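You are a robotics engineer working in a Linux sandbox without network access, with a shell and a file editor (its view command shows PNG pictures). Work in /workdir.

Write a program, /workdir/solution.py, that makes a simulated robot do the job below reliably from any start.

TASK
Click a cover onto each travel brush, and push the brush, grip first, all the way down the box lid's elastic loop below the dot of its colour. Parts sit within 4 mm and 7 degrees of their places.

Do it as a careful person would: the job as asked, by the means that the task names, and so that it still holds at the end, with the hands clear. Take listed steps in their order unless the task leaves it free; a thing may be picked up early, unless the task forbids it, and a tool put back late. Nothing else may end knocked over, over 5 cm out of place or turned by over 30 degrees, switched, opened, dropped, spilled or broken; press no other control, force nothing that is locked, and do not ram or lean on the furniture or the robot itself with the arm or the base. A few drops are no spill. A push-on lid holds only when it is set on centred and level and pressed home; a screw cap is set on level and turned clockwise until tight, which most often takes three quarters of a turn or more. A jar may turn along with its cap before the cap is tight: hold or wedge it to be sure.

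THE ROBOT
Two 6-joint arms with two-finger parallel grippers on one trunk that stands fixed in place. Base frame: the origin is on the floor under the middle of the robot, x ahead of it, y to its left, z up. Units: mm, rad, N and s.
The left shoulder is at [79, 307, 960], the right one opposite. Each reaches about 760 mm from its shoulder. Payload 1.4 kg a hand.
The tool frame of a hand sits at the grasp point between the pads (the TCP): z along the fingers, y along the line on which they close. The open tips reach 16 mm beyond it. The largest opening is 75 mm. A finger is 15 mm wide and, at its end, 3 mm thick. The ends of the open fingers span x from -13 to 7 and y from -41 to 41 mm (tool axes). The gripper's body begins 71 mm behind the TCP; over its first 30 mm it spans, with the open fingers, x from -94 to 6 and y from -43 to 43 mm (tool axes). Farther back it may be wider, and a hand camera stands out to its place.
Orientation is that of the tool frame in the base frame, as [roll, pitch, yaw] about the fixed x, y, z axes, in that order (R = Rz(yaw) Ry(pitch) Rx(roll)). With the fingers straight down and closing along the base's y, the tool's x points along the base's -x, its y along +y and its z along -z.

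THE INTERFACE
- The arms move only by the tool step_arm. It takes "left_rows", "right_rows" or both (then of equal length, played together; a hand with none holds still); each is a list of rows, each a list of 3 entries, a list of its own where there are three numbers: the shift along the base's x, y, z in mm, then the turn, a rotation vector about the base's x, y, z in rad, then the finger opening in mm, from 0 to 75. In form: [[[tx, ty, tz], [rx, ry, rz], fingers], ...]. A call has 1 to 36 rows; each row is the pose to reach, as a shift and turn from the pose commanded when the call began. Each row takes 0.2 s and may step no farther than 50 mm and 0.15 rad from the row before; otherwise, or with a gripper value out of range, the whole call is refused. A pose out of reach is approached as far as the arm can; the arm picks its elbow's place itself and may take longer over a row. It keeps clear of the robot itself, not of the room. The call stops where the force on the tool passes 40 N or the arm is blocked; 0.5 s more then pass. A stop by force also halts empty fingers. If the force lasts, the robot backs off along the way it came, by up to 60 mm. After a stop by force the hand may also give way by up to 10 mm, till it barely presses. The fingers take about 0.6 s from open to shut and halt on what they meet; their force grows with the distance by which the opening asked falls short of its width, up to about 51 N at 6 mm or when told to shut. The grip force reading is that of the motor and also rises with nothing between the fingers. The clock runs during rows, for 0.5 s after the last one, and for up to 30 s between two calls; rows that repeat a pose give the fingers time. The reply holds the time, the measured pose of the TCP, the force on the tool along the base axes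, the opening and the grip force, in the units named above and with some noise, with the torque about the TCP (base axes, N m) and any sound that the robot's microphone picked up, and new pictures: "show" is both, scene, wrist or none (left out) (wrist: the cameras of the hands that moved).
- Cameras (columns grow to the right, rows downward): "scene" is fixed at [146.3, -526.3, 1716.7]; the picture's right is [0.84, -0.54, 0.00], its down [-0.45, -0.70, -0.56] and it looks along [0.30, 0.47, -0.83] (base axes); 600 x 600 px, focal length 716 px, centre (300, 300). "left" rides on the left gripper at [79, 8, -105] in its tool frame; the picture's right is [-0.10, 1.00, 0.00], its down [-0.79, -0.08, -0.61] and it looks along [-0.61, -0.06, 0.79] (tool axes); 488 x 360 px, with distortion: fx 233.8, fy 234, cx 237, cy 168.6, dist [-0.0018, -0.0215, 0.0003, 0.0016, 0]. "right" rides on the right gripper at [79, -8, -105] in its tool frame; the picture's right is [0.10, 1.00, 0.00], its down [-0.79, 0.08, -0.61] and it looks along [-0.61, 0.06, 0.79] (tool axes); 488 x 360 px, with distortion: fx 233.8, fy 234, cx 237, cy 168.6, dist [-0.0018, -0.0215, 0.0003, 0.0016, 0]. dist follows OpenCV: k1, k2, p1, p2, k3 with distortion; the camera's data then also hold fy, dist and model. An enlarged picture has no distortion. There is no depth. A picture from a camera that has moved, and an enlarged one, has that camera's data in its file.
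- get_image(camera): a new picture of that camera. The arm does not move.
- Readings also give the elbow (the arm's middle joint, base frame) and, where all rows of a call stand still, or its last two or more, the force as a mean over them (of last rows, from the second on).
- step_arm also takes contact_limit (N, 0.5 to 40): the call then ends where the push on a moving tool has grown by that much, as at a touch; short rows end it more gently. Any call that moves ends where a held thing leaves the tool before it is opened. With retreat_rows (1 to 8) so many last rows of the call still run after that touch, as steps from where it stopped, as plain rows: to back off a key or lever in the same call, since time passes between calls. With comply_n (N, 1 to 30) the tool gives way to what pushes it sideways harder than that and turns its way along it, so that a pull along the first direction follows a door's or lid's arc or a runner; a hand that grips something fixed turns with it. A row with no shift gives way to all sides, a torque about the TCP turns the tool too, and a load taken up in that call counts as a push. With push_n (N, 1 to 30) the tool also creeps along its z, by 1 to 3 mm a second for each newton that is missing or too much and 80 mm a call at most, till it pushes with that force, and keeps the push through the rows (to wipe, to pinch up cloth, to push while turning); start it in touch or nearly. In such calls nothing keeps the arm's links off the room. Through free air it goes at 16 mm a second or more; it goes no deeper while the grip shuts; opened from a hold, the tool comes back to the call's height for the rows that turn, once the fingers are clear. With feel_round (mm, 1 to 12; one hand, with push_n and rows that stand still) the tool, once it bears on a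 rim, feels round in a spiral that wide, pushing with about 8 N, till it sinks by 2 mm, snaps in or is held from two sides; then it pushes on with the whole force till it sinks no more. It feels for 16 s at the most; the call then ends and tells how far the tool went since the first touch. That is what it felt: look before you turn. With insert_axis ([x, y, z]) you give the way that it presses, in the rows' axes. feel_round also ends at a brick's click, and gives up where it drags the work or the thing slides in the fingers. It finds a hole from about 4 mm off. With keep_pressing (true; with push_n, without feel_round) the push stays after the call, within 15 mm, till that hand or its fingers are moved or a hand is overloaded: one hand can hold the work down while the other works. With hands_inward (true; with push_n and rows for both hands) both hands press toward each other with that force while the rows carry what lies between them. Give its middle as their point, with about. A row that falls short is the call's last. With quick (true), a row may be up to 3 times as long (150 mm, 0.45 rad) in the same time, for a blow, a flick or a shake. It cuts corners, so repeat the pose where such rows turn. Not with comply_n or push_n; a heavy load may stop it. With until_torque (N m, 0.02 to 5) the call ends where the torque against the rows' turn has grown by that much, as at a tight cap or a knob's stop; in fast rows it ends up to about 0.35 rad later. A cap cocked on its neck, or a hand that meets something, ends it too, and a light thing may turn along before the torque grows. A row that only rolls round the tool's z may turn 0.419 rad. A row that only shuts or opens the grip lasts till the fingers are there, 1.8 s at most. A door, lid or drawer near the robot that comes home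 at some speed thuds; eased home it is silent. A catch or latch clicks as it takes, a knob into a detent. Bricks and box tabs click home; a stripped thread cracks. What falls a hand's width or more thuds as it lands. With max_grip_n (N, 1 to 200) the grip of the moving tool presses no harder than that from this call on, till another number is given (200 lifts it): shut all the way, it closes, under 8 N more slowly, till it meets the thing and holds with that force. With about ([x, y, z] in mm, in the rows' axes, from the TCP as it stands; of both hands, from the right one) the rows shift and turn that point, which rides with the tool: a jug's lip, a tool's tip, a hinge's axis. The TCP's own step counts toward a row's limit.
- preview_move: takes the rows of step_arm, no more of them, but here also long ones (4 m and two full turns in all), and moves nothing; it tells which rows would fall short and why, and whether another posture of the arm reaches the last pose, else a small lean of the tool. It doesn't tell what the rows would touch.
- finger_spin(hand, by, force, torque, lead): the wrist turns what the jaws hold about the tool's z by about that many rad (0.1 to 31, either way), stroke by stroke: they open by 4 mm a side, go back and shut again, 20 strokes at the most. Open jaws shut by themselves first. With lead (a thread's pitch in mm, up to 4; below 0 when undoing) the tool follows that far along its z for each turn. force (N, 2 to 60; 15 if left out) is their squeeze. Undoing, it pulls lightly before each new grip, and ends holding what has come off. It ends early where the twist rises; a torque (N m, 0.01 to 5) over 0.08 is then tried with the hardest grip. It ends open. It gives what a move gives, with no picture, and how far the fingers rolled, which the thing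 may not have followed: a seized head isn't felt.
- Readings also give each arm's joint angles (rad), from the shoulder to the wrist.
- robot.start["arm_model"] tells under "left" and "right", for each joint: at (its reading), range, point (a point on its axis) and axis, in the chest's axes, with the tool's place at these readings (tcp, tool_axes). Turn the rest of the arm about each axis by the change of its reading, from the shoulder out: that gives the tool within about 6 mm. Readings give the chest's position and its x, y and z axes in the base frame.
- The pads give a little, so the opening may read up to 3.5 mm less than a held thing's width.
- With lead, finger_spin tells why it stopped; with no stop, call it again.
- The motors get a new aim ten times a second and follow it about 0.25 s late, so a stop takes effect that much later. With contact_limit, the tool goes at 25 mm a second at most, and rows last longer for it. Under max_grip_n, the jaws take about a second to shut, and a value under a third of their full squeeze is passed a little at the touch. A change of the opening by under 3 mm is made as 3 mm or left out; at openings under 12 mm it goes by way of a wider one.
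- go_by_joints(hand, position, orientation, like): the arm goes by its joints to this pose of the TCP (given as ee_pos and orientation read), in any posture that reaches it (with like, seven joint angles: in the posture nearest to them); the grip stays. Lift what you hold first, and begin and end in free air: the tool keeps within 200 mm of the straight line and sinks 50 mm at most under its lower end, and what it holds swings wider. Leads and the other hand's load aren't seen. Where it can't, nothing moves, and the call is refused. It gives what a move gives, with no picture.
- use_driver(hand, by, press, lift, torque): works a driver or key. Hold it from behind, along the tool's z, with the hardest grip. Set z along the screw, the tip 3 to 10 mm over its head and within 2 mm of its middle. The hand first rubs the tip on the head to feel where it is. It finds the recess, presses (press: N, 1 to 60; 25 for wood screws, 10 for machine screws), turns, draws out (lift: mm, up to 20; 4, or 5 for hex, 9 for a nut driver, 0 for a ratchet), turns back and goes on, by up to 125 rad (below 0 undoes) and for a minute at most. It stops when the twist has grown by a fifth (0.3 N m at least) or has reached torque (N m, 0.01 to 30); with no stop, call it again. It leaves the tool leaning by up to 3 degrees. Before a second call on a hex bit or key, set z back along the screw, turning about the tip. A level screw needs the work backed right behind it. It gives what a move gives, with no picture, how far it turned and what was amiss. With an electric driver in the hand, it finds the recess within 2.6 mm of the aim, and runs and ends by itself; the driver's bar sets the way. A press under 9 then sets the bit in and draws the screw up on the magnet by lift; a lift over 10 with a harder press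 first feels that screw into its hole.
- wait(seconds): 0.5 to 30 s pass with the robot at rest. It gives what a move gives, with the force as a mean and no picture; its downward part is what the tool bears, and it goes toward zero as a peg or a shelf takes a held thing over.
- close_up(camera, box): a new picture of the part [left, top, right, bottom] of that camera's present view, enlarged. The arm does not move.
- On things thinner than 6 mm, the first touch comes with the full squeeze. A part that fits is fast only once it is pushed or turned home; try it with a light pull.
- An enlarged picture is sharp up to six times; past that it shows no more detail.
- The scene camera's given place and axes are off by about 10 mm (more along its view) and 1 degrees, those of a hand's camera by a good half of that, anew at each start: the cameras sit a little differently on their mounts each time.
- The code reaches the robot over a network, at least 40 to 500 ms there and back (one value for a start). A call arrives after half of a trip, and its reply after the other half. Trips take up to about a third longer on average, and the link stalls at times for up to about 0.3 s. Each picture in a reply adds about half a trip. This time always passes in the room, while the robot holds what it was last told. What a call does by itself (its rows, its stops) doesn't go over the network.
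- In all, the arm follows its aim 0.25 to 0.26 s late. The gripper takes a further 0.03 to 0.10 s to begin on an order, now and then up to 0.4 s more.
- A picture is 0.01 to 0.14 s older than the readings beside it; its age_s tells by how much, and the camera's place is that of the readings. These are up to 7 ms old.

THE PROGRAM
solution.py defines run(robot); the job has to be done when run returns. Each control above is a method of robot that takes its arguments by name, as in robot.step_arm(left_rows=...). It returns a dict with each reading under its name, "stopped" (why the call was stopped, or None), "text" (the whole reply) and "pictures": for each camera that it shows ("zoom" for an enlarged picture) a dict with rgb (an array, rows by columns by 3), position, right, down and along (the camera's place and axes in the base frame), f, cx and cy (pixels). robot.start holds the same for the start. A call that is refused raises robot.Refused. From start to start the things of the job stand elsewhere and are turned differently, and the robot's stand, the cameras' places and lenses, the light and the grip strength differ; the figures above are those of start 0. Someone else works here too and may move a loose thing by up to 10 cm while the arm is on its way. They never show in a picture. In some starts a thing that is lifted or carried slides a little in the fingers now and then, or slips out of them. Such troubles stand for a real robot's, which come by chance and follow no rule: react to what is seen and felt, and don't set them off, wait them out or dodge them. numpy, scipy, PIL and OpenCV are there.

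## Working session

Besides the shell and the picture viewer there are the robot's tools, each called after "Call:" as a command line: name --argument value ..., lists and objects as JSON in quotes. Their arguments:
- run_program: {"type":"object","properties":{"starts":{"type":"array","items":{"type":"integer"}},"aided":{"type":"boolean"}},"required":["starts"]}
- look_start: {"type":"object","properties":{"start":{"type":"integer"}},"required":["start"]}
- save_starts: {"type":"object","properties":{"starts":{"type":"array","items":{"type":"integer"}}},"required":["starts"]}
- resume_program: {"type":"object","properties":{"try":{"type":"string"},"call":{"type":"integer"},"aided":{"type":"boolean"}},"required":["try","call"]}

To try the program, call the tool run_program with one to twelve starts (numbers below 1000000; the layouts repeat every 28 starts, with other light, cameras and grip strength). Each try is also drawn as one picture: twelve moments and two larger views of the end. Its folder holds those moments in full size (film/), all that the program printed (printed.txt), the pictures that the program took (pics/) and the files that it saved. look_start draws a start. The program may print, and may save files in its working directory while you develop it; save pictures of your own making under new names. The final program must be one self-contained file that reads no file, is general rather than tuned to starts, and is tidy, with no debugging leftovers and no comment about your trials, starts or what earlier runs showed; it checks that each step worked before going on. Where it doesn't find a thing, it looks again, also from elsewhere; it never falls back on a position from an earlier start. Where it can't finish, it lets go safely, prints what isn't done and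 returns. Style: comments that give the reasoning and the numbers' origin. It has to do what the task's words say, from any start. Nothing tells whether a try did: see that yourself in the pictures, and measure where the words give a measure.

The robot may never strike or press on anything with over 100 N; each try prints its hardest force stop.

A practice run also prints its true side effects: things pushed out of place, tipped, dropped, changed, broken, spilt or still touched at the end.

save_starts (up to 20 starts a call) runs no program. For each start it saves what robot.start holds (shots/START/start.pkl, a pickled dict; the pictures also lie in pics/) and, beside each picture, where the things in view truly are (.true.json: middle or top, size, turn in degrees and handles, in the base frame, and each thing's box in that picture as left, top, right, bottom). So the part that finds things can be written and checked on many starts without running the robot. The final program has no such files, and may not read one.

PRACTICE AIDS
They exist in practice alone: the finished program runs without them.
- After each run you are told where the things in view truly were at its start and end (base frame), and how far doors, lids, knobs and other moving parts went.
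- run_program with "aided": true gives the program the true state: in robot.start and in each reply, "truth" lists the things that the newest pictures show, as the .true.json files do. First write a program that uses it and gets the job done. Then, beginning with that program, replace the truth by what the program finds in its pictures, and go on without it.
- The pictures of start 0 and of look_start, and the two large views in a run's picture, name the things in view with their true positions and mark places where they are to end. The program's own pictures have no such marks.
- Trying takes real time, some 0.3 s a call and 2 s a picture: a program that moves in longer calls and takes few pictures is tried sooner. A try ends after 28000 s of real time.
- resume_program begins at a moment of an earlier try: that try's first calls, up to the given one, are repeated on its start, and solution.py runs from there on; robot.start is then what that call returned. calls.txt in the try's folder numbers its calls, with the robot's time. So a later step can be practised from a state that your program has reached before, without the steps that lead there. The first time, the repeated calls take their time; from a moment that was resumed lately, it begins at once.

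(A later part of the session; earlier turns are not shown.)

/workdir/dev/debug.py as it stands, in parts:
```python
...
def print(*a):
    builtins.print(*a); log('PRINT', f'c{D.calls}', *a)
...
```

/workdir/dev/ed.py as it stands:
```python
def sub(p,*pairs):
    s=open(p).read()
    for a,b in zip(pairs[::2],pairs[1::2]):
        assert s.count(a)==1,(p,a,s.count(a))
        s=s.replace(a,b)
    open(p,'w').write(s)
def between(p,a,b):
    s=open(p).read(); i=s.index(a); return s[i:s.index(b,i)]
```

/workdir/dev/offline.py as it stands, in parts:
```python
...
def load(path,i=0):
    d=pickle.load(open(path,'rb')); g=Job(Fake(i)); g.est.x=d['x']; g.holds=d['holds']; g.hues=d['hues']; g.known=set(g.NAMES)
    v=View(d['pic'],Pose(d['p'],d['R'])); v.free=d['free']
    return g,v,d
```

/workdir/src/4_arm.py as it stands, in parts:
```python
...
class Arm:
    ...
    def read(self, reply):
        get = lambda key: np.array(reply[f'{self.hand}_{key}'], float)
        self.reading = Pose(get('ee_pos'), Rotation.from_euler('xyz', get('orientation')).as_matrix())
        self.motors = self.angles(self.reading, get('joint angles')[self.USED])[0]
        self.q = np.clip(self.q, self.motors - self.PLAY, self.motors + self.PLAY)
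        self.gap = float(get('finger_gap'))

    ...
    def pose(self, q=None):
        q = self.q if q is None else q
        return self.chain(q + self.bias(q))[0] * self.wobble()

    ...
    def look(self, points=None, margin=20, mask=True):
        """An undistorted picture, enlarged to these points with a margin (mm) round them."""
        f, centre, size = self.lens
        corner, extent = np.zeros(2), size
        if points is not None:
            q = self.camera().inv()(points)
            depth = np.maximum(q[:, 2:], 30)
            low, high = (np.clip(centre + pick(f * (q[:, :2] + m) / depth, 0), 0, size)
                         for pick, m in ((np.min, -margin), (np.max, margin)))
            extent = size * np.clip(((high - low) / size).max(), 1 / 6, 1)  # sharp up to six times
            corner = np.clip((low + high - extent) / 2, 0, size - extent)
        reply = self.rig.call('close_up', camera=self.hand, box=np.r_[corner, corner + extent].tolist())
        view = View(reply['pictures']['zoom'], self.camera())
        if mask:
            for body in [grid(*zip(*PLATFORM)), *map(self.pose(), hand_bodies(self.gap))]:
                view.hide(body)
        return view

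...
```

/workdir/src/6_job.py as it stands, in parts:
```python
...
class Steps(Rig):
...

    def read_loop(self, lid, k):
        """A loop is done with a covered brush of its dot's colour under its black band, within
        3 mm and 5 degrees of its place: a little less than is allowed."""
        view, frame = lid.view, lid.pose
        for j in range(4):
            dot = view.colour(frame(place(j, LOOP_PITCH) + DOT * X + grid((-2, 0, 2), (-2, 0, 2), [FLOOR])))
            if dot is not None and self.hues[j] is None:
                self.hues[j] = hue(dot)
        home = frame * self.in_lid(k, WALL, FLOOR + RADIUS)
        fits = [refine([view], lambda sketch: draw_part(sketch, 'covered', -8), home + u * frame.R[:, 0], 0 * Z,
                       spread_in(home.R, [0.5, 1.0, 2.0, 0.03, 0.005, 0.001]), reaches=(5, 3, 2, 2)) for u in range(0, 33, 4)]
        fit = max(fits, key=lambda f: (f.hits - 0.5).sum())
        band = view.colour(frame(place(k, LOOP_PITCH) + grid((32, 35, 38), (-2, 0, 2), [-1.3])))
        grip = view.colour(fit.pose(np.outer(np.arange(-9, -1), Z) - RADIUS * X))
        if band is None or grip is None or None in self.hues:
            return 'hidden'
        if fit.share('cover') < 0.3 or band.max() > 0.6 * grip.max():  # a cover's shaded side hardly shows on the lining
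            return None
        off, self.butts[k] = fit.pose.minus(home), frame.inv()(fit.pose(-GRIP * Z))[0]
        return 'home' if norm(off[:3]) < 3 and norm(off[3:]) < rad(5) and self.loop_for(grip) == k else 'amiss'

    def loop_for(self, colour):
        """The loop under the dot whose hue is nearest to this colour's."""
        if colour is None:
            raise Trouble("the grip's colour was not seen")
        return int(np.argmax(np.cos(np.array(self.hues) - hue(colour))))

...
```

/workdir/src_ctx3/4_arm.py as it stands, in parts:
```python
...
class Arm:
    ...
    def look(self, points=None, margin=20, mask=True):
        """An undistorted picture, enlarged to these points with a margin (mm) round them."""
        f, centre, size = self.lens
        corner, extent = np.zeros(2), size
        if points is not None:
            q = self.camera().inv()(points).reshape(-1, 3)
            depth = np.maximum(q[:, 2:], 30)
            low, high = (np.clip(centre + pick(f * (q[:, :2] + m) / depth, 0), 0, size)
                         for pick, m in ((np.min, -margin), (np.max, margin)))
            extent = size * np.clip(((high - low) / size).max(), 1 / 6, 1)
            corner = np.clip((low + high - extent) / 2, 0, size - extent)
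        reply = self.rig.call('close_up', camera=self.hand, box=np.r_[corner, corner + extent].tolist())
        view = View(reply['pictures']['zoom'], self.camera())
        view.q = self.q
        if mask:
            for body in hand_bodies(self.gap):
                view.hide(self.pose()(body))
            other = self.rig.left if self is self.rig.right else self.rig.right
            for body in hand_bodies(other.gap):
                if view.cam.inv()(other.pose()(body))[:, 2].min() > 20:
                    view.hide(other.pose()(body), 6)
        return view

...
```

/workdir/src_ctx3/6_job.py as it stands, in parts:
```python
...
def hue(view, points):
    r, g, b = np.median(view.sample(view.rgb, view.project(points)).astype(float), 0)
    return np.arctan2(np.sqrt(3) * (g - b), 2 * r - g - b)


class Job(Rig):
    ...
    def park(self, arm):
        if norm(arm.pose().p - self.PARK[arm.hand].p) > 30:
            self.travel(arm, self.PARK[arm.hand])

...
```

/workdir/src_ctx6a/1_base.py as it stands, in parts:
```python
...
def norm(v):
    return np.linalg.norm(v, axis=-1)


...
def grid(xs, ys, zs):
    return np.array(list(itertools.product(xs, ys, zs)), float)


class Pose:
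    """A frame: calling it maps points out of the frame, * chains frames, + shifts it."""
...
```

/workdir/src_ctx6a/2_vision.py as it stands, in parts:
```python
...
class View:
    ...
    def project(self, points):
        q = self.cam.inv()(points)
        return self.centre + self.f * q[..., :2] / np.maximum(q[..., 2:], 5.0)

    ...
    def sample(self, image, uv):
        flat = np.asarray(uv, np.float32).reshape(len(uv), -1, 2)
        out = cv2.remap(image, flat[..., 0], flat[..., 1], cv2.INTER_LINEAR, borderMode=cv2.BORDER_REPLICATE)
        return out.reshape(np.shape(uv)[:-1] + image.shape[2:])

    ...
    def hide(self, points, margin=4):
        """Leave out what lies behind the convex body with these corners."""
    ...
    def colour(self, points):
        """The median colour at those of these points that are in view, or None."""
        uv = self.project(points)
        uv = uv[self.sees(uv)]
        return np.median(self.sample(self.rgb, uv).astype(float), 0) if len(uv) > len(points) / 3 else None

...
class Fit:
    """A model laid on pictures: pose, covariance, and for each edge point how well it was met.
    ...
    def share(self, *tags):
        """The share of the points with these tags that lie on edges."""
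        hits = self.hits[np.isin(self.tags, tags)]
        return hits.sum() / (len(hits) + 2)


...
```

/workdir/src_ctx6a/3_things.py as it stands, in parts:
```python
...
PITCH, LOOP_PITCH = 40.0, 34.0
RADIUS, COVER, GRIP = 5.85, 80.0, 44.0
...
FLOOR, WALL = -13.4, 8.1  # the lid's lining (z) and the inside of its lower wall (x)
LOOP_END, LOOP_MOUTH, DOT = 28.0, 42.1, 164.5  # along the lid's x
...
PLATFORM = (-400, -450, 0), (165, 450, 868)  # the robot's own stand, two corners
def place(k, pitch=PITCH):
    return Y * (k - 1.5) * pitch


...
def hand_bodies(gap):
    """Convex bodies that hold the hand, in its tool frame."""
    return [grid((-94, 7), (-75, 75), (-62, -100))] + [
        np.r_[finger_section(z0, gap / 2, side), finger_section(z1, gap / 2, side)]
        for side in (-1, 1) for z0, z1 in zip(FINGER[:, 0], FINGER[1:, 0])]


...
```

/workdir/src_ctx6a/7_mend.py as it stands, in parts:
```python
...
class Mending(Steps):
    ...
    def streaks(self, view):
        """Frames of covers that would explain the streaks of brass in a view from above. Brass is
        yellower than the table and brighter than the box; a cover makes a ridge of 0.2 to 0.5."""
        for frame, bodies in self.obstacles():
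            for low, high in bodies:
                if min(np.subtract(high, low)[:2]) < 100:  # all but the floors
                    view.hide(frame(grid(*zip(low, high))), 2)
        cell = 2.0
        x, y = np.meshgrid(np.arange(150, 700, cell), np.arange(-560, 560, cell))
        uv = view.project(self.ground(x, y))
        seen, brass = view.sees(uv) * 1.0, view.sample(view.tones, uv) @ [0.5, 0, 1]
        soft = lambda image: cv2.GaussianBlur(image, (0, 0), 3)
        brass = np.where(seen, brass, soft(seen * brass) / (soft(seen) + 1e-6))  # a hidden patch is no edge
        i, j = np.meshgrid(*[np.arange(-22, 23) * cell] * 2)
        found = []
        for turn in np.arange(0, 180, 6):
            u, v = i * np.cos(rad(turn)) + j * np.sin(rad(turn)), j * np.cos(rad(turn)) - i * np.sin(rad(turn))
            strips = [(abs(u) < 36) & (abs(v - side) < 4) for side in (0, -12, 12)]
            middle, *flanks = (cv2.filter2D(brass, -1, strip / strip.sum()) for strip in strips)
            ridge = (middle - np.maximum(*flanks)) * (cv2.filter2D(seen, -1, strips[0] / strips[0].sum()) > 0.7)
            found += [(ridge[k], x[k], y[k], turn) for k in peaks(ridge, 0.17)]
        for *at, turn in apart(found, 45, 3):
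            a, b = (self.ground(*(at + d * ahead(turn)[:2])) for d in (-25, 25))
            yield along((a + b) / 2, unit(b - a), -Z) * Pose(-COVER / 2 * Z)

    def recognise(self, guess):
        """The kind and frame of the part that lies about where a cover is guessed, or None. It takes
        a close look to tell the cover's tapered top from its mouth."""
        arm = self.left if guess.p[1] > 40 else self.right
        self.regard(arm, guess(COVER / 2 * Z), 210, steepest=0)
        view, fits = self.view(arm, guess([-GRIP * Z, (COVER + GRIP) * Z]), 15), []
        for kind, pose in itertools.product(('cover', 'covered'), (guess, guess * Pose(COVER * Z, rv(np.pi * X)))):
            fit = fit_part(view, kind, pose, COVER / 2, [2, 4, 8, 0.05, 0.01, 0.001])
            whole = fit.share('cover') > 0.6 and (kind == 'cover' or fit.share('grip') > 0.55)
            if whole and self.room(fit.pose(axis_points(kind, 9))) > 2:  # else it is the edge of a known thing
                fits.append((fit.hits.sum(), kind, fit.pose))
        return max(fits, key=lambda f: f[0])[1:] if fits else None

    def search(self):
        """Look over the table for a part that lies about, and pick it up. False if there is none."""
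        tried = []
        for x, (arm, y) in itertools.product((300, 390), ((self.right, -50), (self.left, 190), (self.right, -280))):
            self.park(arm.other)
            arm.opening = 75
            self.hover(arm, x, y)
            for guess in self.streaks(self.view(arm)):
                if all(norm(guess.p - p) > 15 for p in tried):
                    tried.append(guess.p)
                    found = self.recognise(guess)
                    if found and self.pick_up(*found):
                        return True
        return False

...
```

```bash
cd /workdir; cat > /tmp/p.py <<'EOF'
exec(open('/workdir/dev/ed.py').read())
p='/workdir/src/6_job.py'
sub(p, between(p,'    def read_loop(','    def loop_for('), '''    def read_loop(self, lid, k):
        """A loop is done when a brush of its dot's colour lies under its black band, within 3 mm of
        the wall (4 are allowed). The brush is found on the loop's own line, and so is in line with it,
        by the change of colour at the seam times the drop from brass to lining at the cover's top."""
        view, patch = lid.view, grid((-1, 0, 1), (-3, -1.5, 0, 1.5, 3), [0])
        at = lambda j, u, n: lid.pose(place(j, LOOP_PITCH) + np.multiply.outer(u, X)[..., None, :] + n * Z + patch)
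        for j in range(4):
            dot = view.colour(at(j, DOT, FLOOR))
            if dot is not None and self.hues[j] is None:
                self.hues[j] = hue(dot)
        butts, back = np.arange(WALL - 3, LOOP_MOUTH - 2, 0.5), FLOOR + 1.5 * RADIUS
        tone = lambda h: view.sample(view.tones, view.project(at(k, butts + GRIP + h, back))).mean(1)
        contrast = norm(tone(-2) - tone(2)) * ((tone(COVER - 3) - tone(COVER + 2)) @ [1, 0, 1])
        self.butts[k] = butt = butts[contrast.argmax()]
        band, grip, top = (view.colour(at(k, u, back)) for u in (35, butt + GRIP - 4, butt + GRIP + COVER))
        if band is None or grip is None or top is None or None in self.hues:
            return 'hidden'
        if contrast.max() < 0.05 or band.max() > 0.6 * grip.max():  # a brush gives 0.1 to 0.5, bare lining 0.02
            return None
        return 'home' if butt < WALL + 3 and self.loop_for(grip) == k else 'amiss'

''')
sub('/workdir/src/4_arm.py','''            for body in [grid(*zip(*PLATFORM)), *map(self.pose(), hand_bodies(self.gap))]:
                view.hide(body)
''','''            for body in hand_bodies(self.gap):
                view.hide(self.pose()(body))
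            if view.cam.p[0] < PLATFORM[1][0]:  # from farther ahead, it cannot be in the way
                view.hide(grid(*zip(*PLATFORM)))
''')
p='/workdir/src/7_mend.py'
sub(p, '''[2, 4, 8, 0.05, 0.01, 0.001])
            whole = fit.share('cover') > 0.6 and (kind == 'cover' or fit.share('grip') > 0.55)
''','''[3, 4, 8, 0.05, 0.03, 0.001])
            whole = fit.score > 0.66 and fit.share('cover.') > 0.4 and (kind == 'cover' or fit.share('grip') > 0.55)
''',
'''        for x, (arm, y) in itertools.product((300, 390), ((self.right, -50), (self.left, 190), (self.right, -280))):
            self.park(arm.other)
            arm.opening = 75
''','''        for x, y in itertools.product((300, 390, 220), (-50, 190, -280, -480, 380)):
            arm = self.left if y > 0 else self.right
            self.park(arm.other)
            arm.opening = 75
''',
'''x, y = np.meshgrid(np.arange(150, 700, cell), np.arange(-560, 560, cell))''','''x, y = np.meshgrid(np.arange(150, 700, cell), np.arange(-640, 640, cell))''',
'''            ridge = (middle - np.maximum(*flanks)) * (cv2.filter2D(seen, -1, strips[0] / strips[0].sum()) > 0.7)
''','''            shown = cv2.filter2D(seen, -1, strips[0] / strips[0].sum(), borderType=cv2.BORDER_CONSTANT)
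            ridge = (middle - np.maximum(*flanks)) * (shown > 0.7)
''')
EOF
python3 /tmp/p.py; cat > /tmp/t.py <<'EOF'
exec(open('/workdir/dev/offline.py').read())
import collections
C=collections.Counter()
for f in sorted(glob.glob('/workdir/runs/02[389]_*/*stock_lid.pkl')):
    g,view,d=load(f); fit=Fit(view,Pose(d['fp'],d['fR']),None,np.zeros(0),None)
    r=[g.read_loop(fit,k) for k in range(4)]
    for k in range(4): C[d['holds']['lid'][k],r[k]]+=1
    if r!=d['holds']['lid']: print(f[14:-14],d['holds']['lid'],r)
print(C)
EOF
python3 /tmp/t.py; grep -h "## guess" -B4 runs/029_*/log.txt | grep "score" | cut -c1-30,100-200 | sed 's/moved.*\]//' | awk '{print $3,$5,$(NF-5),$(NF-4),$(NF-3),$(NF-2),$(NF-1),$NF}' | sort | uniq | awk '$2>0.55' | head -50; grep -n "lay_down c3" -B14 -A3 runs/029_start3/log.txt | cut -c1-160 | head -40
```

```text
023_start18/050 [None, None, 'home', None] ['hidden', None, 'home', None]
028_start40404/011 [None, None, None, None] ['hidden', 'hidden', 'hidden', 'hidden']
028_start55555/153 ['amiss', 'home', 'home', 'home'] ['home', 'home', 'home', 'home']
028_start55555/167 [None, 'home', 'home', None] [None, 'home', 'home', 'home']
028_start55555/183 [None, 'home', 'home', 'amiss'] [None, 'home', 'home', 'home']
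028_start700007/010 [None, None, None, None] ['hidden', 'hidden', 'hidden', 'hidden']
029_start1/010 [None, None, None, None] ['hidden', 'hidden', 'hidden', 'hidden']
029_start1/051 [None, None, 'home', None] ['hidden', None, 'amiss', None]
029_start1/052 [None, None, 'home', None] [None, None, 'amiss', None]
029_start20/027 [None, None, None, None] [None, None, 'hidden', None]
029_start20/054 [None, None, 'home', None] [None, None, 'amiss', None]
029_start20/055 [None, None, 'home', None] ['hidden', None, 'amiss', None]
029_start3/057 [None, None, 'home', None] [None, None, 'amiss', None]
029_start3/066 [None, None, 'home', None] [None, None, 'amiss', None]
029_start3/098 [None, None, 'home', None] [None, None, 'amiss', None]
029_start3/125 ['home', None, 'home', None] ['home', None, 'amiss', None]
029_start3/137 ['home', None, 'home', None] ['home', None, 'amiss', None]
029_start3/138 ['home', None, 'home', None] ['home', None, 'amiss', None]
029_start3/139 ['home', None, 'home', None] ['home', None, 'amiss', None]
029_start6/056 [None, None, 'home', None] [None, None, 'amiss', None]
029_start6/057 [None, None, 'home', None] [None, None, 'amiss', None]
029_start6/066 [None, None, 'home', None] [None, None, 'amiss', None]
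029_start6/067 [None, None, 'home', None] [None, None, 'amiss', None]
Counter({(None, None): 301, ('home', 'home'): 229, (None, 'hidden'): 16, ('home', 'amiss'): 15, ('amiss', 'home'): 2, (None, 'home'): 1})
cover 0.56.9 cover 0.69 grip 0.00 ends 0.34
cover 0.61.8 cover 0.73 grip 0.00 ends 0.46
cover 0.63-3.6 cover 0.75 grip 0.00 ends 0.50
cover 0.67-2.6 cover 0.81 grip 0.00 ends 0.42
cover 0.67-3.6 cover 0.78 grip 0.00 ends 0.56
cover 0.70-2.6 cover 0.83 grip 0.00 ends 0.53
cover 0.74.8 cover 0.89 grip 0.00 ends 0.48
cover 0.75. cover 0.89 grip 0.00 ends 0.60
cover 0.76.7 cover 0.91 grip 0.00 ends 0.51
cover 0.77.1 cover 0.94 grip 0.00 ends 0.45
cover 0.77.1 cover 0.95 grip 0.00 ends 0.45
cover 0.77.3 cover 0.95 grip 0.00 ends 0.45
cover 0.77.4 cover 0.94 grip 0.00 ends 0.45
cover 0.77.5 cover 0.94 grip 0.00 ends 0.45
cover 0.77.8 cover 0.94 grip 0.00 ends 0.45
cover 0.78.1 cover 0.95 grip 0.00 ends 0.49
cover 0.80. cover 0.97 grip 0.00 ends 0.55
cover 0.80. cover 0.97 grip 0.00 ends 0.56
cover 0.80.1 cover 0.97 grip 0.00 ends 0.52
cover 0.80.2 cover 0.97 grip 0.00 ends 0.54
cover 0.80.3 cover 0.97 grip 0.00 ends 0.51
cover 0.80.9 cover 0.97 grip 0.00 ends 0.54
cover 0.81 cover 0.92 grip 0.00 ends 0.84
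cover 0.81.5 cover 0.97 grip 0.00 ends 0.55
cover 0.81.9 cover 0.91 grip 0.00 ends 0.85
cover 0.82.3 cover 0.92 grip 0.00 ends 0.90
cover 0.83.1 cover 0.94 grip 0.00 ends 0.86
cover 0.84.4 cover 0.95 grip 0.00 ends 0.90
cover 0.85.9 cover 0.97 grip 0.00 ends 0.86
cover 0.86 cover 0.97 grip 0.00 ends 0.90
cover 0.86.6 cover 0.98 grip 0.00 ends 0.91
covered 0.8 cover 0.53 grip 0.65 ends 0.32
covered 0.8 cover 0.68 grip 0.67 ends 0.09
lid 0.88 lid score 0.88 n.4 -0.1 -0.2]
lid 0.88 lid score 0.88 n.4 -0.2 -0.2]
lid 0.88 lid score 0.88 n.6 -0.1 -0.1]
lid 0.88 score 0.88 n.3 -0. 0. ]
243-   [103 c319] covered score 0.55 n 198 at [362.9 -64.7 751.8] sd [0.4 0.9 1.5] moved [-0.9  3.3 28.8 -3.5  0.  -0. ] cover 0.68 grip 0.67 ends 0.09
244-   [104 c319] covered score 0.76 n 198 at [371.   -8.8 753.5] sd [0.2 0.2 0.8] moved [-2.6 -2.1 -5.3 -3.4  0.1 -0. ] cover 0.76 grip 0.86 ends 0.90
245-## guess [366. -54. 751.] ('covered', array([365., -48., 753.]), array([-0.15, -0.99, -0.  ]))
246-== pick_up c319 t558.5 covered cc-- bb-- --h-
247-== approach c320 t563.8 left covered 70 cc-- bb-- --h-
248-   [105 c322] covered score 0.85 n 198 at [370.5 -13.1 754.2] sd [0.1 0.5 0.9] moved [-0.8  0.1  4.3 -0.1 -0.1  0. ] cover 0.89 grip 0.93 ends 0.92
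249-   [106 c324] covered score 0.82 n 198 at [370.6 -13.2 754.5] sd [0.1 0.5 0.7] moved [-0.4  0.1  0.1  0.1 -0.1 -0. ] cover 0.88 grip 0.91 ends 0.82
250-   [107 c336] covered score 0.79 n 178 at [369.3 -13.5 754.8] sd [0.1 0.4 0.6] moved [-0.2 -1.2  0.5  0.1 -0.1 -0. ] cover 0.82 grip 0.89 ends 0.89
251-   [108 c347] covered score 0.81 n 175 at [366.7 -11.8 754.8] sd [0.1 0.4 0.6] moved [-0.  -2.9 -1.3  0.4 -0.1 -0. ] cover 0.85 grip 0.89 ends 0.93
252-   [109 c358] covered score 0.79 n 166 at [364.2 -11.6 754.5] sd [0.2 0.4 0.6] moved [ 0.3 -2.6  0.2  0.4  0.1 -0. ] cover 0.84 grip 0.90 ends 0.87
253-      c360 pick_up off [-5.5  3.6 -3.6] F [ 0.7  1.1 -3.7]
254-## pick_up True
255-   [110 c361] covered score 0.69 n 55 at [352.4  -5.3 830.8] sd [0.4 1.1 1.2] moved [ 0.4 -0.  -1.6 -0.3  0.1  0. ] cover 0.81 grip 0.92 ends 0.66
256-      seat left h 11.0 [ 0.5 -0.3  9.7] slant 99.7 gap 10.6
257:== lay_down c361 t621.2 left cc-- bb-- --h-
258-== search c366 t639.6 cc-- bb-- --h-
259-   [112 c371] cover score 0.70 n 128 at [467.3 -33.5 751.8] sd [0.8 0.5 1.2] moved [-0.9  0.6 -0.9 -2.6  0.  -0. ] cover 0.83 grip 0.00 ends 0.53
260-   [113 c371] cover score 0.67 n 128 at [532.8   8.5 752. ] sd [1.1 0.7 1.4] moved [-1.1 -0.5  3.1 -2.6  0.   0. ] cover 0.81 grip 0.00 ends 0.42
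```

```bash
cd /workdir && wc -l src/*.py && cat src/1_base.py src/2_vision.py
```

```text
  105 src/1_base.py
  243 src/2_vision.py
  150 src/3_things.py
  318 src/4_arm.py
  252 src/5_rig.py
  377 src/6_job.py
  108 src/7_mend.py
  123 src/8_run.py
 1676 total
"""Clicks a cover onto each travel brush and stows the brush in the lid's loop of its colour.

For each brush the right hand draws a cover off its peg and drops it over a brush. The left hand
takes the cover by its top, clicks it home and lifts it; the brush comes along only if it has
clicked. The right hand then takes the brush over from the side, the only grip in which it can be
laid flat on the lid, and slides it down through the loop to the lid's wall.

The fits leave about 1 mm of room, while the readings of the arms err by several mm and degrees.
So each fine move is aimed by the camera of the hand that makes it: an edge model of the thing is
laid on an enlarged picture, and the hand closes in on what it sees.

Lengths are in mm, forces in N; angles are in rad, but tilts, slants and headings in degrees.
"""
import itertools

import cv2
import numpy as np
from scipy.spatial import cKDTree
from scipy.spatial.transform import Rotation

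X, Y, Z = np.eye(3)
rad = np.radians


class Trouble(Exception):
    """A step did not come out as it should."""


# ---------------------------------------------------------------- Geometry

def rv(v):
    """Rotation matrix of a rotation vector."""
    return cv2.Rodrigues(np.array(v, float))[0]


def norm(v):
    return np.linalg.norm(v, axis=-1)


def unit(v):
    v = np.asarray(v, float)
    return v / (norm(v)[..., None] + 1e-12)


def grid(xs, ys, zs):
    return np.array(list(itertools.product(xs, ys, zs)), float)


class Pose:
    """A frame: calling it maps points out of the frame, * chains frames, + shifts it."""

    def __init__(self, p=(0, 0, 0), R=None):
        self.p = np.array(p, float)
        self.R = np.eye(3) if R is None else np.array(R, float)

    def __call__(self, points):
        return np.asarray(points, float) @ self.R.T + self.p

    def __mul__(self, other):
        return Pose(self(other.p), self.R @ other.R)

    def __add__(self, shift):
        return Pose(self.p + shift, self.R)

    def inv(self):
        return Pose(-self.R.T @ self.p, self.R.T)

    def back(self, distance):
        """Drawn back along its own z."""
        return self + -distance * self.R[:, 2]

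    def moved(self, d, centre):
        """Turned by d[3:] about centre, then shifted by d[:3]."""
        R = rv(d[3:])
        return Pose(centre + d[:3] + R @ (self.p - centre), R @ self.R)

    def minus(self, other, about=(0, 0, 0)):
        """Shift of the point `about`, and turn, that lead from the other frame to this one."""
        return np.r_[self(about) - other(about), Rotation.from_matrix(self.R @ other.R.T).as_rotvec()]

    def toward(self, other, share):
        return self.moved(other.minus(self) * share, self.p)


def ahead(heading):
    return rv(Z * rad(heading)) @ X


def aimed(tilt, heading=0.0):
    """Tool axes with the fingers tilted forward from straight down."""
    return rv(Z * rad(heading)) @ rv(-Y * rad(tilt)) @ np.diag([-1.0, 1.0, -1.0])


def along(point, axis, facing):
    """The frame at this point with z along the axis and x as near to `facing` as may be."""
    y = unit(np.cross(axis, facing))
    return Pose(point, np.c_[np.cross(y, axis), y, axis])


def spread_in(R, deviations):
    """Covariance of a pose from six deviations along and about the axes R."""
    B = np.kron(np.eye(2), R)
    return B @ np.diag(np.square(deviations)) @ B.T


# ---------------------------------------------------------------- Laying edge models on pictures

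class View:
    """An undistorted picture and the pose of its camera (x right, y down, z along)."""

    def __init__(self, picture, cam):
        self.rgb, self.f, self.cam = picture['rgb'], picture['f'], cam
        self.centre = np.array([picture['cx'], picture['cy']]) - 0.5
        self.size = np.array(self.rgb.shape[1::-1])
        # Brightness and two colour contrasts, scaled by the picture's own light.
        im = self.rgb.astype(np.float32)
        r, g, b = cv2.split(im / max(np.percentile(im.mean(2), 75), 20.0))
        self.tones = cv2.merge([(r + g + b) / 3, 1.2 * (r - g), 1.2 * ((r + g) / 2 - b)])
        self.free = np.ones(r.shape, np.uint8)  # 0 where the robot is in the way

    def project(self, points):
        q = self.cam.inv()(points)
        return self.centre + self.f * q[..., :2] / np.maximum(q[..., 2:], 5.0)

    def ray(self, uv):
        xy = (np.asarray(uv, float) - self.centre) / self.f
        return unit(np.concatenate([xy, np.ones_like(xy[..., :1])], -1) @ self.cam.R.T)

    def sample(self, image, uv):
        flat = np.asarray(uv, np.float32).reshape(len(uv), -1, 2)
        out = cv2.remap(image, flat[..., 0], flat[..., 1], cv2.INTER_LINEAR, borderMode=cv2.BORDER_REPLICATE)
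        return out.reshape(np.shape(uv)[:-1] + image.shape[2:])

    def sees(self, uv):
        i = np.clip(np.round(uv), 0, self.size - 1).astype(int)
        return np.all((uv > 2) & (uv < self.size - 3), -1) & (self.free[i[..., 1], i[..., 0]] > 0)

    def hide(self, points, margin=4):
        """Leave out what lies behind the convex body with these corners."""
        depth = self.cam.inv()(points)[:, 2] - 10  # cut off where it reaches behind the lens
        cuts = [a + (b - a) * da / (da - db) for a, da in zip(points, depth) for b, db in zip(points, depth)
                if da > 0 > db]
        if depth.max() > 0:
            hull = cv2.convexHull(self.project([*points[depth > 0], *cuts]).astype(np.int32))
            cv2.fillConvexPoly(self.free, hull, 0)
            cv2.polylines(self.free, [hull], True, 0, 2 * margin + 1)

    def colour(self, points):
        """The median colour at those of these points that are in view, or None."""
        uv = self.project(points)
        uv = uv[self.sees(uv)]
        return np.median(self.sample(self.rgb, uv).astype(float), 0) if len(uv) > len(points) / 3 else None

    def edge_maps(self):
        """How much of an edge lies near each fourth pixel, for eight directions."""
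        soft = cv2.GaussianBlur(self.tones, (0, 0), 1.3)
        gx, gy = cv2.Sobel(soft, -1, 1, 0) / 8, cv2.Sobel(soft, -1, 0, 1) / 8
        xx, xy, yy = (gx * gx).sum(2), (gx * gy).sum(2), (gy * gy).sum(2)
        strength = np.clip((np.sqrt(xx + yy) - 0.006) / 0.02, 0, 1) * self.free
        twice = np.arctan2(2 * xy, xx - yy)
        maps = []
        for k in range(8):
            e = (strength * np.maximum(np.cos(twice - k * np.pi / 4), 0) ** 2).astype(np.float32)
            e = cv2.GaussianBlur(cv2.dilate(e, np.ones((5, 5))), (0, 0), 1.5)
            maps.append((e - 0.7 * cv2.blur(e, (31, 31)))[::4, ::4])
        return np.array(maps)


class Sketch:
    """Points along a thing's edges as seen from an eye, in the thing's own frame."""

    def __init__(self, eye):
        self.eye, self.points, self.tangents, self.tags, self.solids, self.rods = eye, [], [], [], [], []

    def add(self, points, tangents, tag):
        self.points.append(points)
        self.tangents.append(np.broadcast_to(tangents, points.shape))
        self.tags += [tag] * len(points)

    def line(self, a, b, tag='', step=3.0):
        a, b = np.array(a, float), np.array(b, float)
        n = max(1, round(norm(b - a) / step))
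        self.add(a + np.outer((np.arange(n) + 0.5) / n, b - a), unit(b - a), tag)

    def path(self, corners, tag='', step=3.0):
        for a, b in zip(corners, corners[1:]):
            self.line(a, b, tag, step)

    def arc(self, centre, e1, e2, radius, tag='', span=np.pi, n=12):
        """The arc that reaches `span` to either side of the direction e2."""
        t = (span * (2 * (np.arange(n) + 0.5) / n - 1))[:, None]
        self.add(centre + radius * (np.sin(t) * e1 + np.cos(t) * e2), np.cos(t) * e1 - np.sin(t) * e2, tag)

    def solid(self, low, high):
        self.solids.append((np.array(low, float), np.array(high, float)))

    def block(self, x, y, low, high):
        self.solid((-x, -y, low), (x, y, high))
        corners = [(-x, -y), (x, -y), (x, y), (-x, y), (-x, -y)]
        self.path([(*c, high) for c in corners], 'block', 5)
        for c in corners[:4]:
            self.line((*c, low), (*c, high), 'block', 5)

    def rod(self, foot, profile, tag, rings=(), step=3.0):
        """A turned part along z: profile is (height, radius) pairs, rings are (height, radius,
        facing) of end faces, of which the half that shows in the outline is drawn."""
        foot, profile = np.array(foot, float), np.array(profile, float)
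        side = unit(np.cross(Z, self.eye - foot))
        front = np.cross(side, Z)
        for (h0, r0), (h1, r1) in zip(profile, profile[1:]):
            if h1 - h0 > 1.5:
                for k in (-1, 1):
                    self.line(foot + h0 * Z + k * r0 * side, foot + h1 * Z + k * r1 * side, tag, step)
        for h, r, facing in rings:
            shows = facing * ((self.eye - foot)[2] - h) > 0
            self.arc(foot + h * Z, side, -front if shows else front, r, tag + '.', 0.3 * np.pi, round(15 / step))
        self.rods.append((foot, profile))

    def visible(self):
        """The points that no solid and no rod of the sketch hides from the eye."""
        points = np.concatenate(self.points)
        far, d = norm(points - self.eye), unit(points - self.eye) + 1e-9
        shown = np.ones(len(points), bool)
        for low, high in self.solids:
            t0, t1 = (low + 0.3 - self.eye) / d, (high - 0.3 - self.eye) / d
            enter, leave = np.minimum(t0, t1).max(1), np.maximum(t0, t1).min(1)
            shown &= ~((enter < leave) & (enter < far - 0.5) & (leave > 0))
        for foot, profile in self.rods:
            w = self.eye - foot
            t = -(d[:, :2] @ w[:2]) / (d[:, :2] ** 2).sum(1)
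            q = w + t[:, None] * d
            radius = np.interp(q[:, 2], *profile.T, left=-9, right=-9)
            shown &= ~((norm(q[:, :2]) < radius + 0.7) & (t < far - 8))
        return points[shown], np.concatenate(self.tangents)[shown], np.array(self.tags)[shown]


def trace(view, model, pose):
    """The model's edge points that the view shows: points, pixels, picture normals, tags."""
    sketch = Sketch(pose.inv()(view.cam.p))
    model(sketch)
    points, tangents, tags = sketch.visible()
    uv = view.project(pose(points))
    t = unit(view.project(pose(points + 0.5 * tangents)) - uv)
    ok = view.sees(uv) & (view.cam.inv()(pose(points))[:, 2] > 20)
    return points[ok], uv[ok], np.c_[-t[ok, 1], t[ok, 0]], tags[ok]


def seek(view, uv, normals, reach):
    """For each point, the offset along its normal of the best edge within reach, and its strength."""
    k = int(np.ceil(reach)) + 3
    across, lengthwise = np.arange(-k, k + 1), np.arange(-3, 4, 1.5)
    tangents = np.c_[normals[:, 1], -normals[:, 0]]
    patch = (uv[:, None, None] + across[:, None, None] * normals[:, None, None]
             + lengthwise[:, None] * tangents[:, None, None])
    p = view.sample(view.tones, patch).mean(2)  # the mean along the edge takes out the grain
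    g = norm(p[:, 4:] + 1.5 * p[:, 3:-1] - 1.5 * p[:, 1:-3] - p[:, :-4]) / 2.5
    mid = g[:, 1:-1]
    worth = ((mid >= g[:, :-2]) & (mid >= g[:, 2:])) * np.sqrt(np.minimum(mid, 0.25))
    worth *= np.exp(-0.5 * (across[3:-3] / (0.8 * reach)) ** 2)
    best = worth.argmax(1)
    a, b, c = (g[np.arange(len(g)), best + j] for j in range(3))
    vertex = np.clip(0.5 * (a - c) / np.minimum(a - 2 * b + c, -1e-6), -0.5, 0.5)
    return across[3:-3][best] + vertex, b * worth.any(1)


def peaks(image, least, size=21):
    """Indices of the local maxima over `least`."""
    return zip(*np.nonzero((image == cv2.dilate(image, np.ones((size, size)))) & (image > least)))


def apart(found, distance, count):
    """Of finds (worth, x, y, turn), the best few that lie this far from any better one."""
    best = []
    for _, *at in sorted(found, reverse=True):
        if all(norm(np.subtract(at, other)[:2]) > distance for other in best):
            best.append(at)
    return best[:count]


class Fit:
    """A model laid on pictures: pose, covariance, and for each edge point how well it was met.
    A model in its right place scores 0.7 to 0.9, one in a wrong place under 0.6."""

    def __init__(self, view, pose, cov, hits, tags):
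        self.view, self.pose, self.cov, self.hits, self.tags = view, pose, cov, hits, tags
        self.score = hits.sum() / (len(hits) + 20)  # a few points prove little
        self.variant = 0  # which one it is, where several models were tried

    def share(self, *tags):
        """The share of the points with these tags that lie on edges."""
        hits = self.hits[np.isin(self.tags, tags)]
        return hits.sum() / (len(hits) + 2)


def refine(views, model, pose, about, spread, prior=None, reaches=(10, 7, 5, 3, 2, 2)):
    """Robust least squares on the distances to the nearest edges, in a narrowing search.
    spread is the covariance, or six deviations, of the prior pose at the model's point `about`."""
    prior, spread = prior or pose, np.array(spread, float)
    stiff = np.linalg.inv(spread) if spread.ndim == 2 else np.diag(spread ** -2)
    for reach in reaches:
        found = []
        for view in views:
            points, uv, normals, tags = trace(view, model, pose)
            if len(points):
                offset, strength = seek(view, uv, normals, reach)
                weight = np.clip((strength - 0.02) / 0.06, 0, 1)  # grain stays under 0.02
                found.append((view, points, normals, (uv * normals).sum(1) + offset, weight, tags))
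        if not found:
            return Fit(views[0], prior, np.linalg.inv(stiff), np.zeros(0), np.array([], str))
        for _ in range(4):
            H, b, hits = stiff.copy(), stiff @ prior.minus(pose, about), []
            for view, points, normals, goal, weight, _ in found:
                world = pose(points)
                q = view.cam.inv()(world)
                z = q[:, 2:]
                G = (view.f / z * np.c_[normals, -(normals * q[:, :2]).sum(1, keepdims=True) / z]) @ view.cam.R.T
                J = np.c_[G, np.cross(world - pose(about), G)]
                miss = goal - (view.project(world) * normals).sum(1)
                w = weight / (1 + (miss / (0.3 * reach)) ** 2) ** 2 / 4  # as if 2 px each: they err together
                H += J.T @ (J * w[:, None])
                b += J.T @ (w * miss)
                hits.append(weight * np.exp(-0.5 * (miss / 1.2) ** 2))
            pose = pose.moved(np.linalg.solve(H, b), pose(about))
    return Fit(views[0], pose, np.linalg.inv(H), np.concatenate(hits), np.concatenate([f[5] for f in found]))


def locate(views, model, pose, about, spread, span, variants=(np.zeros(6),), tries=4):
    """Slide the model, in each variant of its pose, up to span pixels over the first view;
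    refine the best matches and return the best fit."""
    view, k = views[0], int(span / 4) + 1
    maps = np.pad(view.edge_maps(), ((0, 0), (k, k + 1), (k, k + 1)))
    matches = []
    for d in variants:
        variant = pose.moved(d, pose(about))
        _, uv, normals, _ = trace(view, model, variant)
        direction = np.round(np.arctan2(normals[:, 1], normals[:, 0]) / (np.pi / 8)).astype(int) % 8
        votes = np.zeros((2 * k + 1, 2 * k + 1), np.float32)
        for a, (i, j) in zip(direction, np.round(uv / 4).astype(int)):
            votes += maps[a, j:j + 2 * k + 1, i:i + 2 * k + 1] / (len(uv) + 20)
        matches += [(votes[j, i], variant, 4.0 * np.array([i - k, j - k])) for j, i in peaks(votes, 0, 7)]
    starts = [pose]
    for _, variant, shift in sorted(matches, key=lambda m: -m[0])[:tries]:
        uv = view.project(variant(about))
        swing = np.cross(view.ray(uv), view.ray(uv + shift))
        starts.append(variant.moved(np.r_[0, 0, 0, swing], view.cam.p))
    return max((refine(views, model, s, about, spread, pose) for s in starts), key=lambda f: f.score)
```

```bash
cd /workdir && cat src/3_things.py
```

```text
# ---------------------------------------------------------------- The things
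# All sizes were measured in enlarged pictures, against the hand's known travel.
# Stand and peg block have their origin on the table, z up and their row of four along y.
# The lid has x from the hinge to the dots, y to the left and z out of its open face.
# A part has z along its axis and its origin where the cover's mouth meets the brush's grip.

PITCH, LOOP_PITCH = 40.0, 34.0
RADIUS, COVER, GRIP = 5.85, 80.0, 44.0
MOUTH = {'pegs': 18.0, 'stand': 56.0}  # height of a seated cover's mouth over the table
TOP = {'pegs': 17.2, 'stand': 34.0}  # height of the block
HINGE = 40.0  # its height over the table
FLOOR, WALL = -13.4, 8.1  # the lid's lining (z) and the inside of its lower wall (x)
LOOP_END, LOOP_MOUTH, DOT = 28.0, 42.1, 164.5  # along the lid's x
COVER_PROFILE = [(0, RADIUS), (76.5, RADIUS), (COVER, 4.0)]
GRIP_PROFILE = [(-GRIP, 3.6), (-35.8, RADIUS), (0, RADIUS)]
ENDS = {'cover': (0.0, COVER), 'covered': (-GRIP, COVER), 'brush': (-GRIP, 54.0)}
TIP = np.array([0.0, 0.0, 13.2])  # the end of the pads in the tool frame
PLATFORM = (-400, -450, 0), (165, 450, 868)  # the robot's own stand, two corners


def place(k, pitch=PITCH):
    return Y * (k - 1.5) * pitch


def axis_points(kind, n=2):
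    return np.outer(np.linspace(*ENDS[kind], n), Z)


def brush_profile(size):
    """The brushes differ in their tufts; size runs from 0 to 3."""
    neck, tuft = 2.4 + 0.3 * size, 20 + 2 * size
    hair = [(28 + h * tuft, r * neck) for h, r in ((0, 1), (0.22, 1.14), (0.45, 0.93), (1, 0.03))]
    return GRIP_PROFILE + [(0.1, 4.6), (6, 4.6), (8, 4.0), (12, 4.0)] + hair


def cut(profile, low):
    """The profile from this height up."""
    h, r = np.array(profile).T
    return [(x, np.interp(x, h, r)) for x in [max(low, h[0]), *h[1:][h[1:] > low]]]


def draw_fingers(sketch, gap):
    for k in (-1, 1):
        y = k * gap / 2
        sketch.path([(6, y, 13.2), (-4.75, y, 13.2), (-19.2, y, -2.8)], step=1)
        sketch.line((6, y + k * 3.36, 11.7), (6, y + k * 6.42, -5.8), step=1)
        sketch.line((6, y + k * 0.8, 14), (6, y + k * 2.2, 14), step=0.3)


def draw_lid(sketch):
    half, near, far, rim = 88.0, -0.6, 218.6, 8.7
    sketch.path([(near, -half, 0), (far, -half, 0), (far, half, 0), (near, half, 0)], 'rim', 8)
    x0, x1, y = near + rim, far - rim, half - rim
    sketch.path([(x0, -y, 0), (x1, -y, 0), (x1, y, 0), (x0, y, 0), (x0, -y, 0)], 'rim', 8)
    sketch.solid((near, -half, -24), (x0, half, 0))
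    sketch.solid((near, -half, -24), (far, -y, 0))
    sketch.solid((near, y, -24), (far, half, 0))
    for k in range(4):
        at = place(k, LOOP_PITCH)
        sketch.arc(at + [DOT, 0, FLOOR], X, Y, 6.35, 'dot', n=16)
        at = at - 9.5 * Z
        sketch.arc(at + LOOP_MOUTH * X, Y, Z, 8.5, 'loop', 0.38 * np.pi, 8)
        sketch.arc(at + LOOP_END * X, Y, Z, 8.2, 'loop', 0.3 * np.pi, 6)
        side = unit(np.cross(X, sketch.eye - at))
        for s in (-8.2, 8.2):
            sketch.line(at + 29 * X + s * side, at + 38 * X + s * side, 'loop', 2.5)


def draw_part(sketch, kind, low=-GRIP, size=1.5, at=np.zeros(3), step=1.5):
    """A cover, a brush or a covered brush, as far as it shows above the height `low`."""
    if kind == 'brush':
        sketch.rod(at, cut(brush_profile(size), low), 'brush', step=step)
        seams = [(0, 4.6), (28, 2.4 + 0.3 * size)]  # the two ends of the ferrule
    else:
        mouth = [(0, RADIUS, -1)] if kind == 'cover' else []
        sketch.rod(at, COVER_PROFILE, 'cover', mouth + [(COVER, 4.0, 1)], step)
        seams = [(0, RADIUS)] if kind == 'covered' else []
    if kind == 'covered':
        sketch.rod(at, cut(GRIP_PROFILE, low), 'grip', [(-GRIP, 3.6, -1)] if low <= -GRIP else [], step)
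    side = unit(np.cross(Z, sketch.eye - at))
    for h, r in seams:
        sketch.arc(at + h * Z, side, np.cross(side, Z), r, 'seam', 0.3 * np.pi, round(2.5 * r / step))


def draw_block(sketch, name, holds):
    """The peg block with its covers, or the stand. Of a brush only the grip is drawn: a brush
    may lean in its hole, and its whole length would then pull the fit askew."""
    if name == 'pegs':
        sketch.block(34.8, 84.7, 0, TOP[name])
    else:
        sketch.block(34.9, 85.1, 0, 11.4)
        sketch.block(21.9, 85.0, 11.4, TOP[name])
    for k, kind in enumerate(holds):
        at = place(k) + MOUTH[name] * Z
        if kind == 'cover':
            draw_part(sketch, kind, at=at, step=3.0)
        elif kind:
            sketch.rod(at, cut(GRIP_PROFILE, TOP[name] - MOUTH[name]), 'grip')
        elif name == 'stand':
            sketch.arc(place(k) + TOP[name] * Z, X, Y, 6.5, 'hole')


def boxes(name, holds):
    """Boxes, each by two corners in the thing's frame, that hold the thing and what is in it."""
    if name == 'tray':  # its frame lies on the table under the hinge
        ends = [((x, -88, 0), (x + 9, 88, HINGE)) for x in (-220, -148.5, -9)]
        return ends + [((-220, y, 0), (0, y + 9, HINGE)) for y in (-88, 79)] + [((-220, -88, 0), (0, 88, 6))]
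    if name == 'lid':
        rim = [((x, -88, -24), (x + 9, 88, 0)) for x in (-1, 210)] + [((0, y, -24), (219, y + 9, 0)) for y in (-88, 79)]
        rows = [(LOOP_END, LOOP_MOUTH, 8.2, k) for k in range(4)]
        rows += [(WALL, WALL + GRIP + COVER, RADIUS, k) for k in range(4) if holds[k]]
        return rim + [((0, -88, -24), (219, 88, FLOOR))] + [
            (place(k, LOOP_PITCH) + [x0, -r, FLOOR], place(k, LOOP_PITCH) + [x1, r, -1]) for x0, x1, r, k in rows]
    block = [((-35, -85, 0), (35, 85, TOP[name] if name == 'pegs' else 11.4)), ((-22, -85, 0), (22, 85, TOP[name]))]
    bare = 39.0 if name == 'pegs' else 0.0  # an empty peg's top
    return block + [(place(k) + [-5.5, -5.5, 0], place(k) + [5.5, 5.5, MOUTH[name] + ENDS[kind][1] if kind else bare])
                    for k, kind in enumerate(holds)]


def distance_to(points, corners):
    """The least distance from the points to any of the boxes, below zero inside one."""
    low, high = np.moveaxis(np.array(corners, float), 1, 0)
    out = np.maximum(low - points[:, None], points[:, None] - high)
    return (norm(np.maximum(out, 0)) + np.minimum(out.max(-1), 0)).min()


# Cross sections of a finger: z, x of its back edge, thickness. Its front edge runs straight at x = 6.5.
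FINGER = np.array([(14.2, -5, 3.4), (-6, -23, 6.7), (-25, -55, 17), (-44, -75, 27), (-64, -90, 27)])


def finger_section(z, y, side):
    back, thick = (np.interp(-z, -FINGER[:, 0], FINGER[:, i]) for i in (1, 2))
    return grid(np.linspace(6.5, back, 2 + int(-back / 12)), (side * y, side * (y + thick)), [z])


def hand_bodies(gap):
    """Convex bodies that hold the hand, in its tool frame."""
    return [grid((-94, 7), (-75, 75), (-62, -100))] + [
        np.r_[finger_section(z0, gap / 2, side), finger_section(z1, gap / 2, side)]
        for side in (-1, 1) for z0, z1 in zip(FINGER[:, 0], FINGER[1:, 0])]


def hand_points(gap, camera):
    """Points over the hand, no farther apart than a part is thick, and round its camera."""
    fingers = [finger_section(z, gap / 2, side) for side in (-1, 1) for z in np.linspace(14.2, -64, 11)]
    body = grid(np.linspace(-94, 6, 6), np.linspace(-45, 45, 7), (-71, -110))
    stick = grid(np.linspace(6, camera[0], 6), (-10, 10), [-105])
    return np.concatenate(fingers + [body, stick, camera + grid(*[(-16, 0, 16)] * 3)])
```

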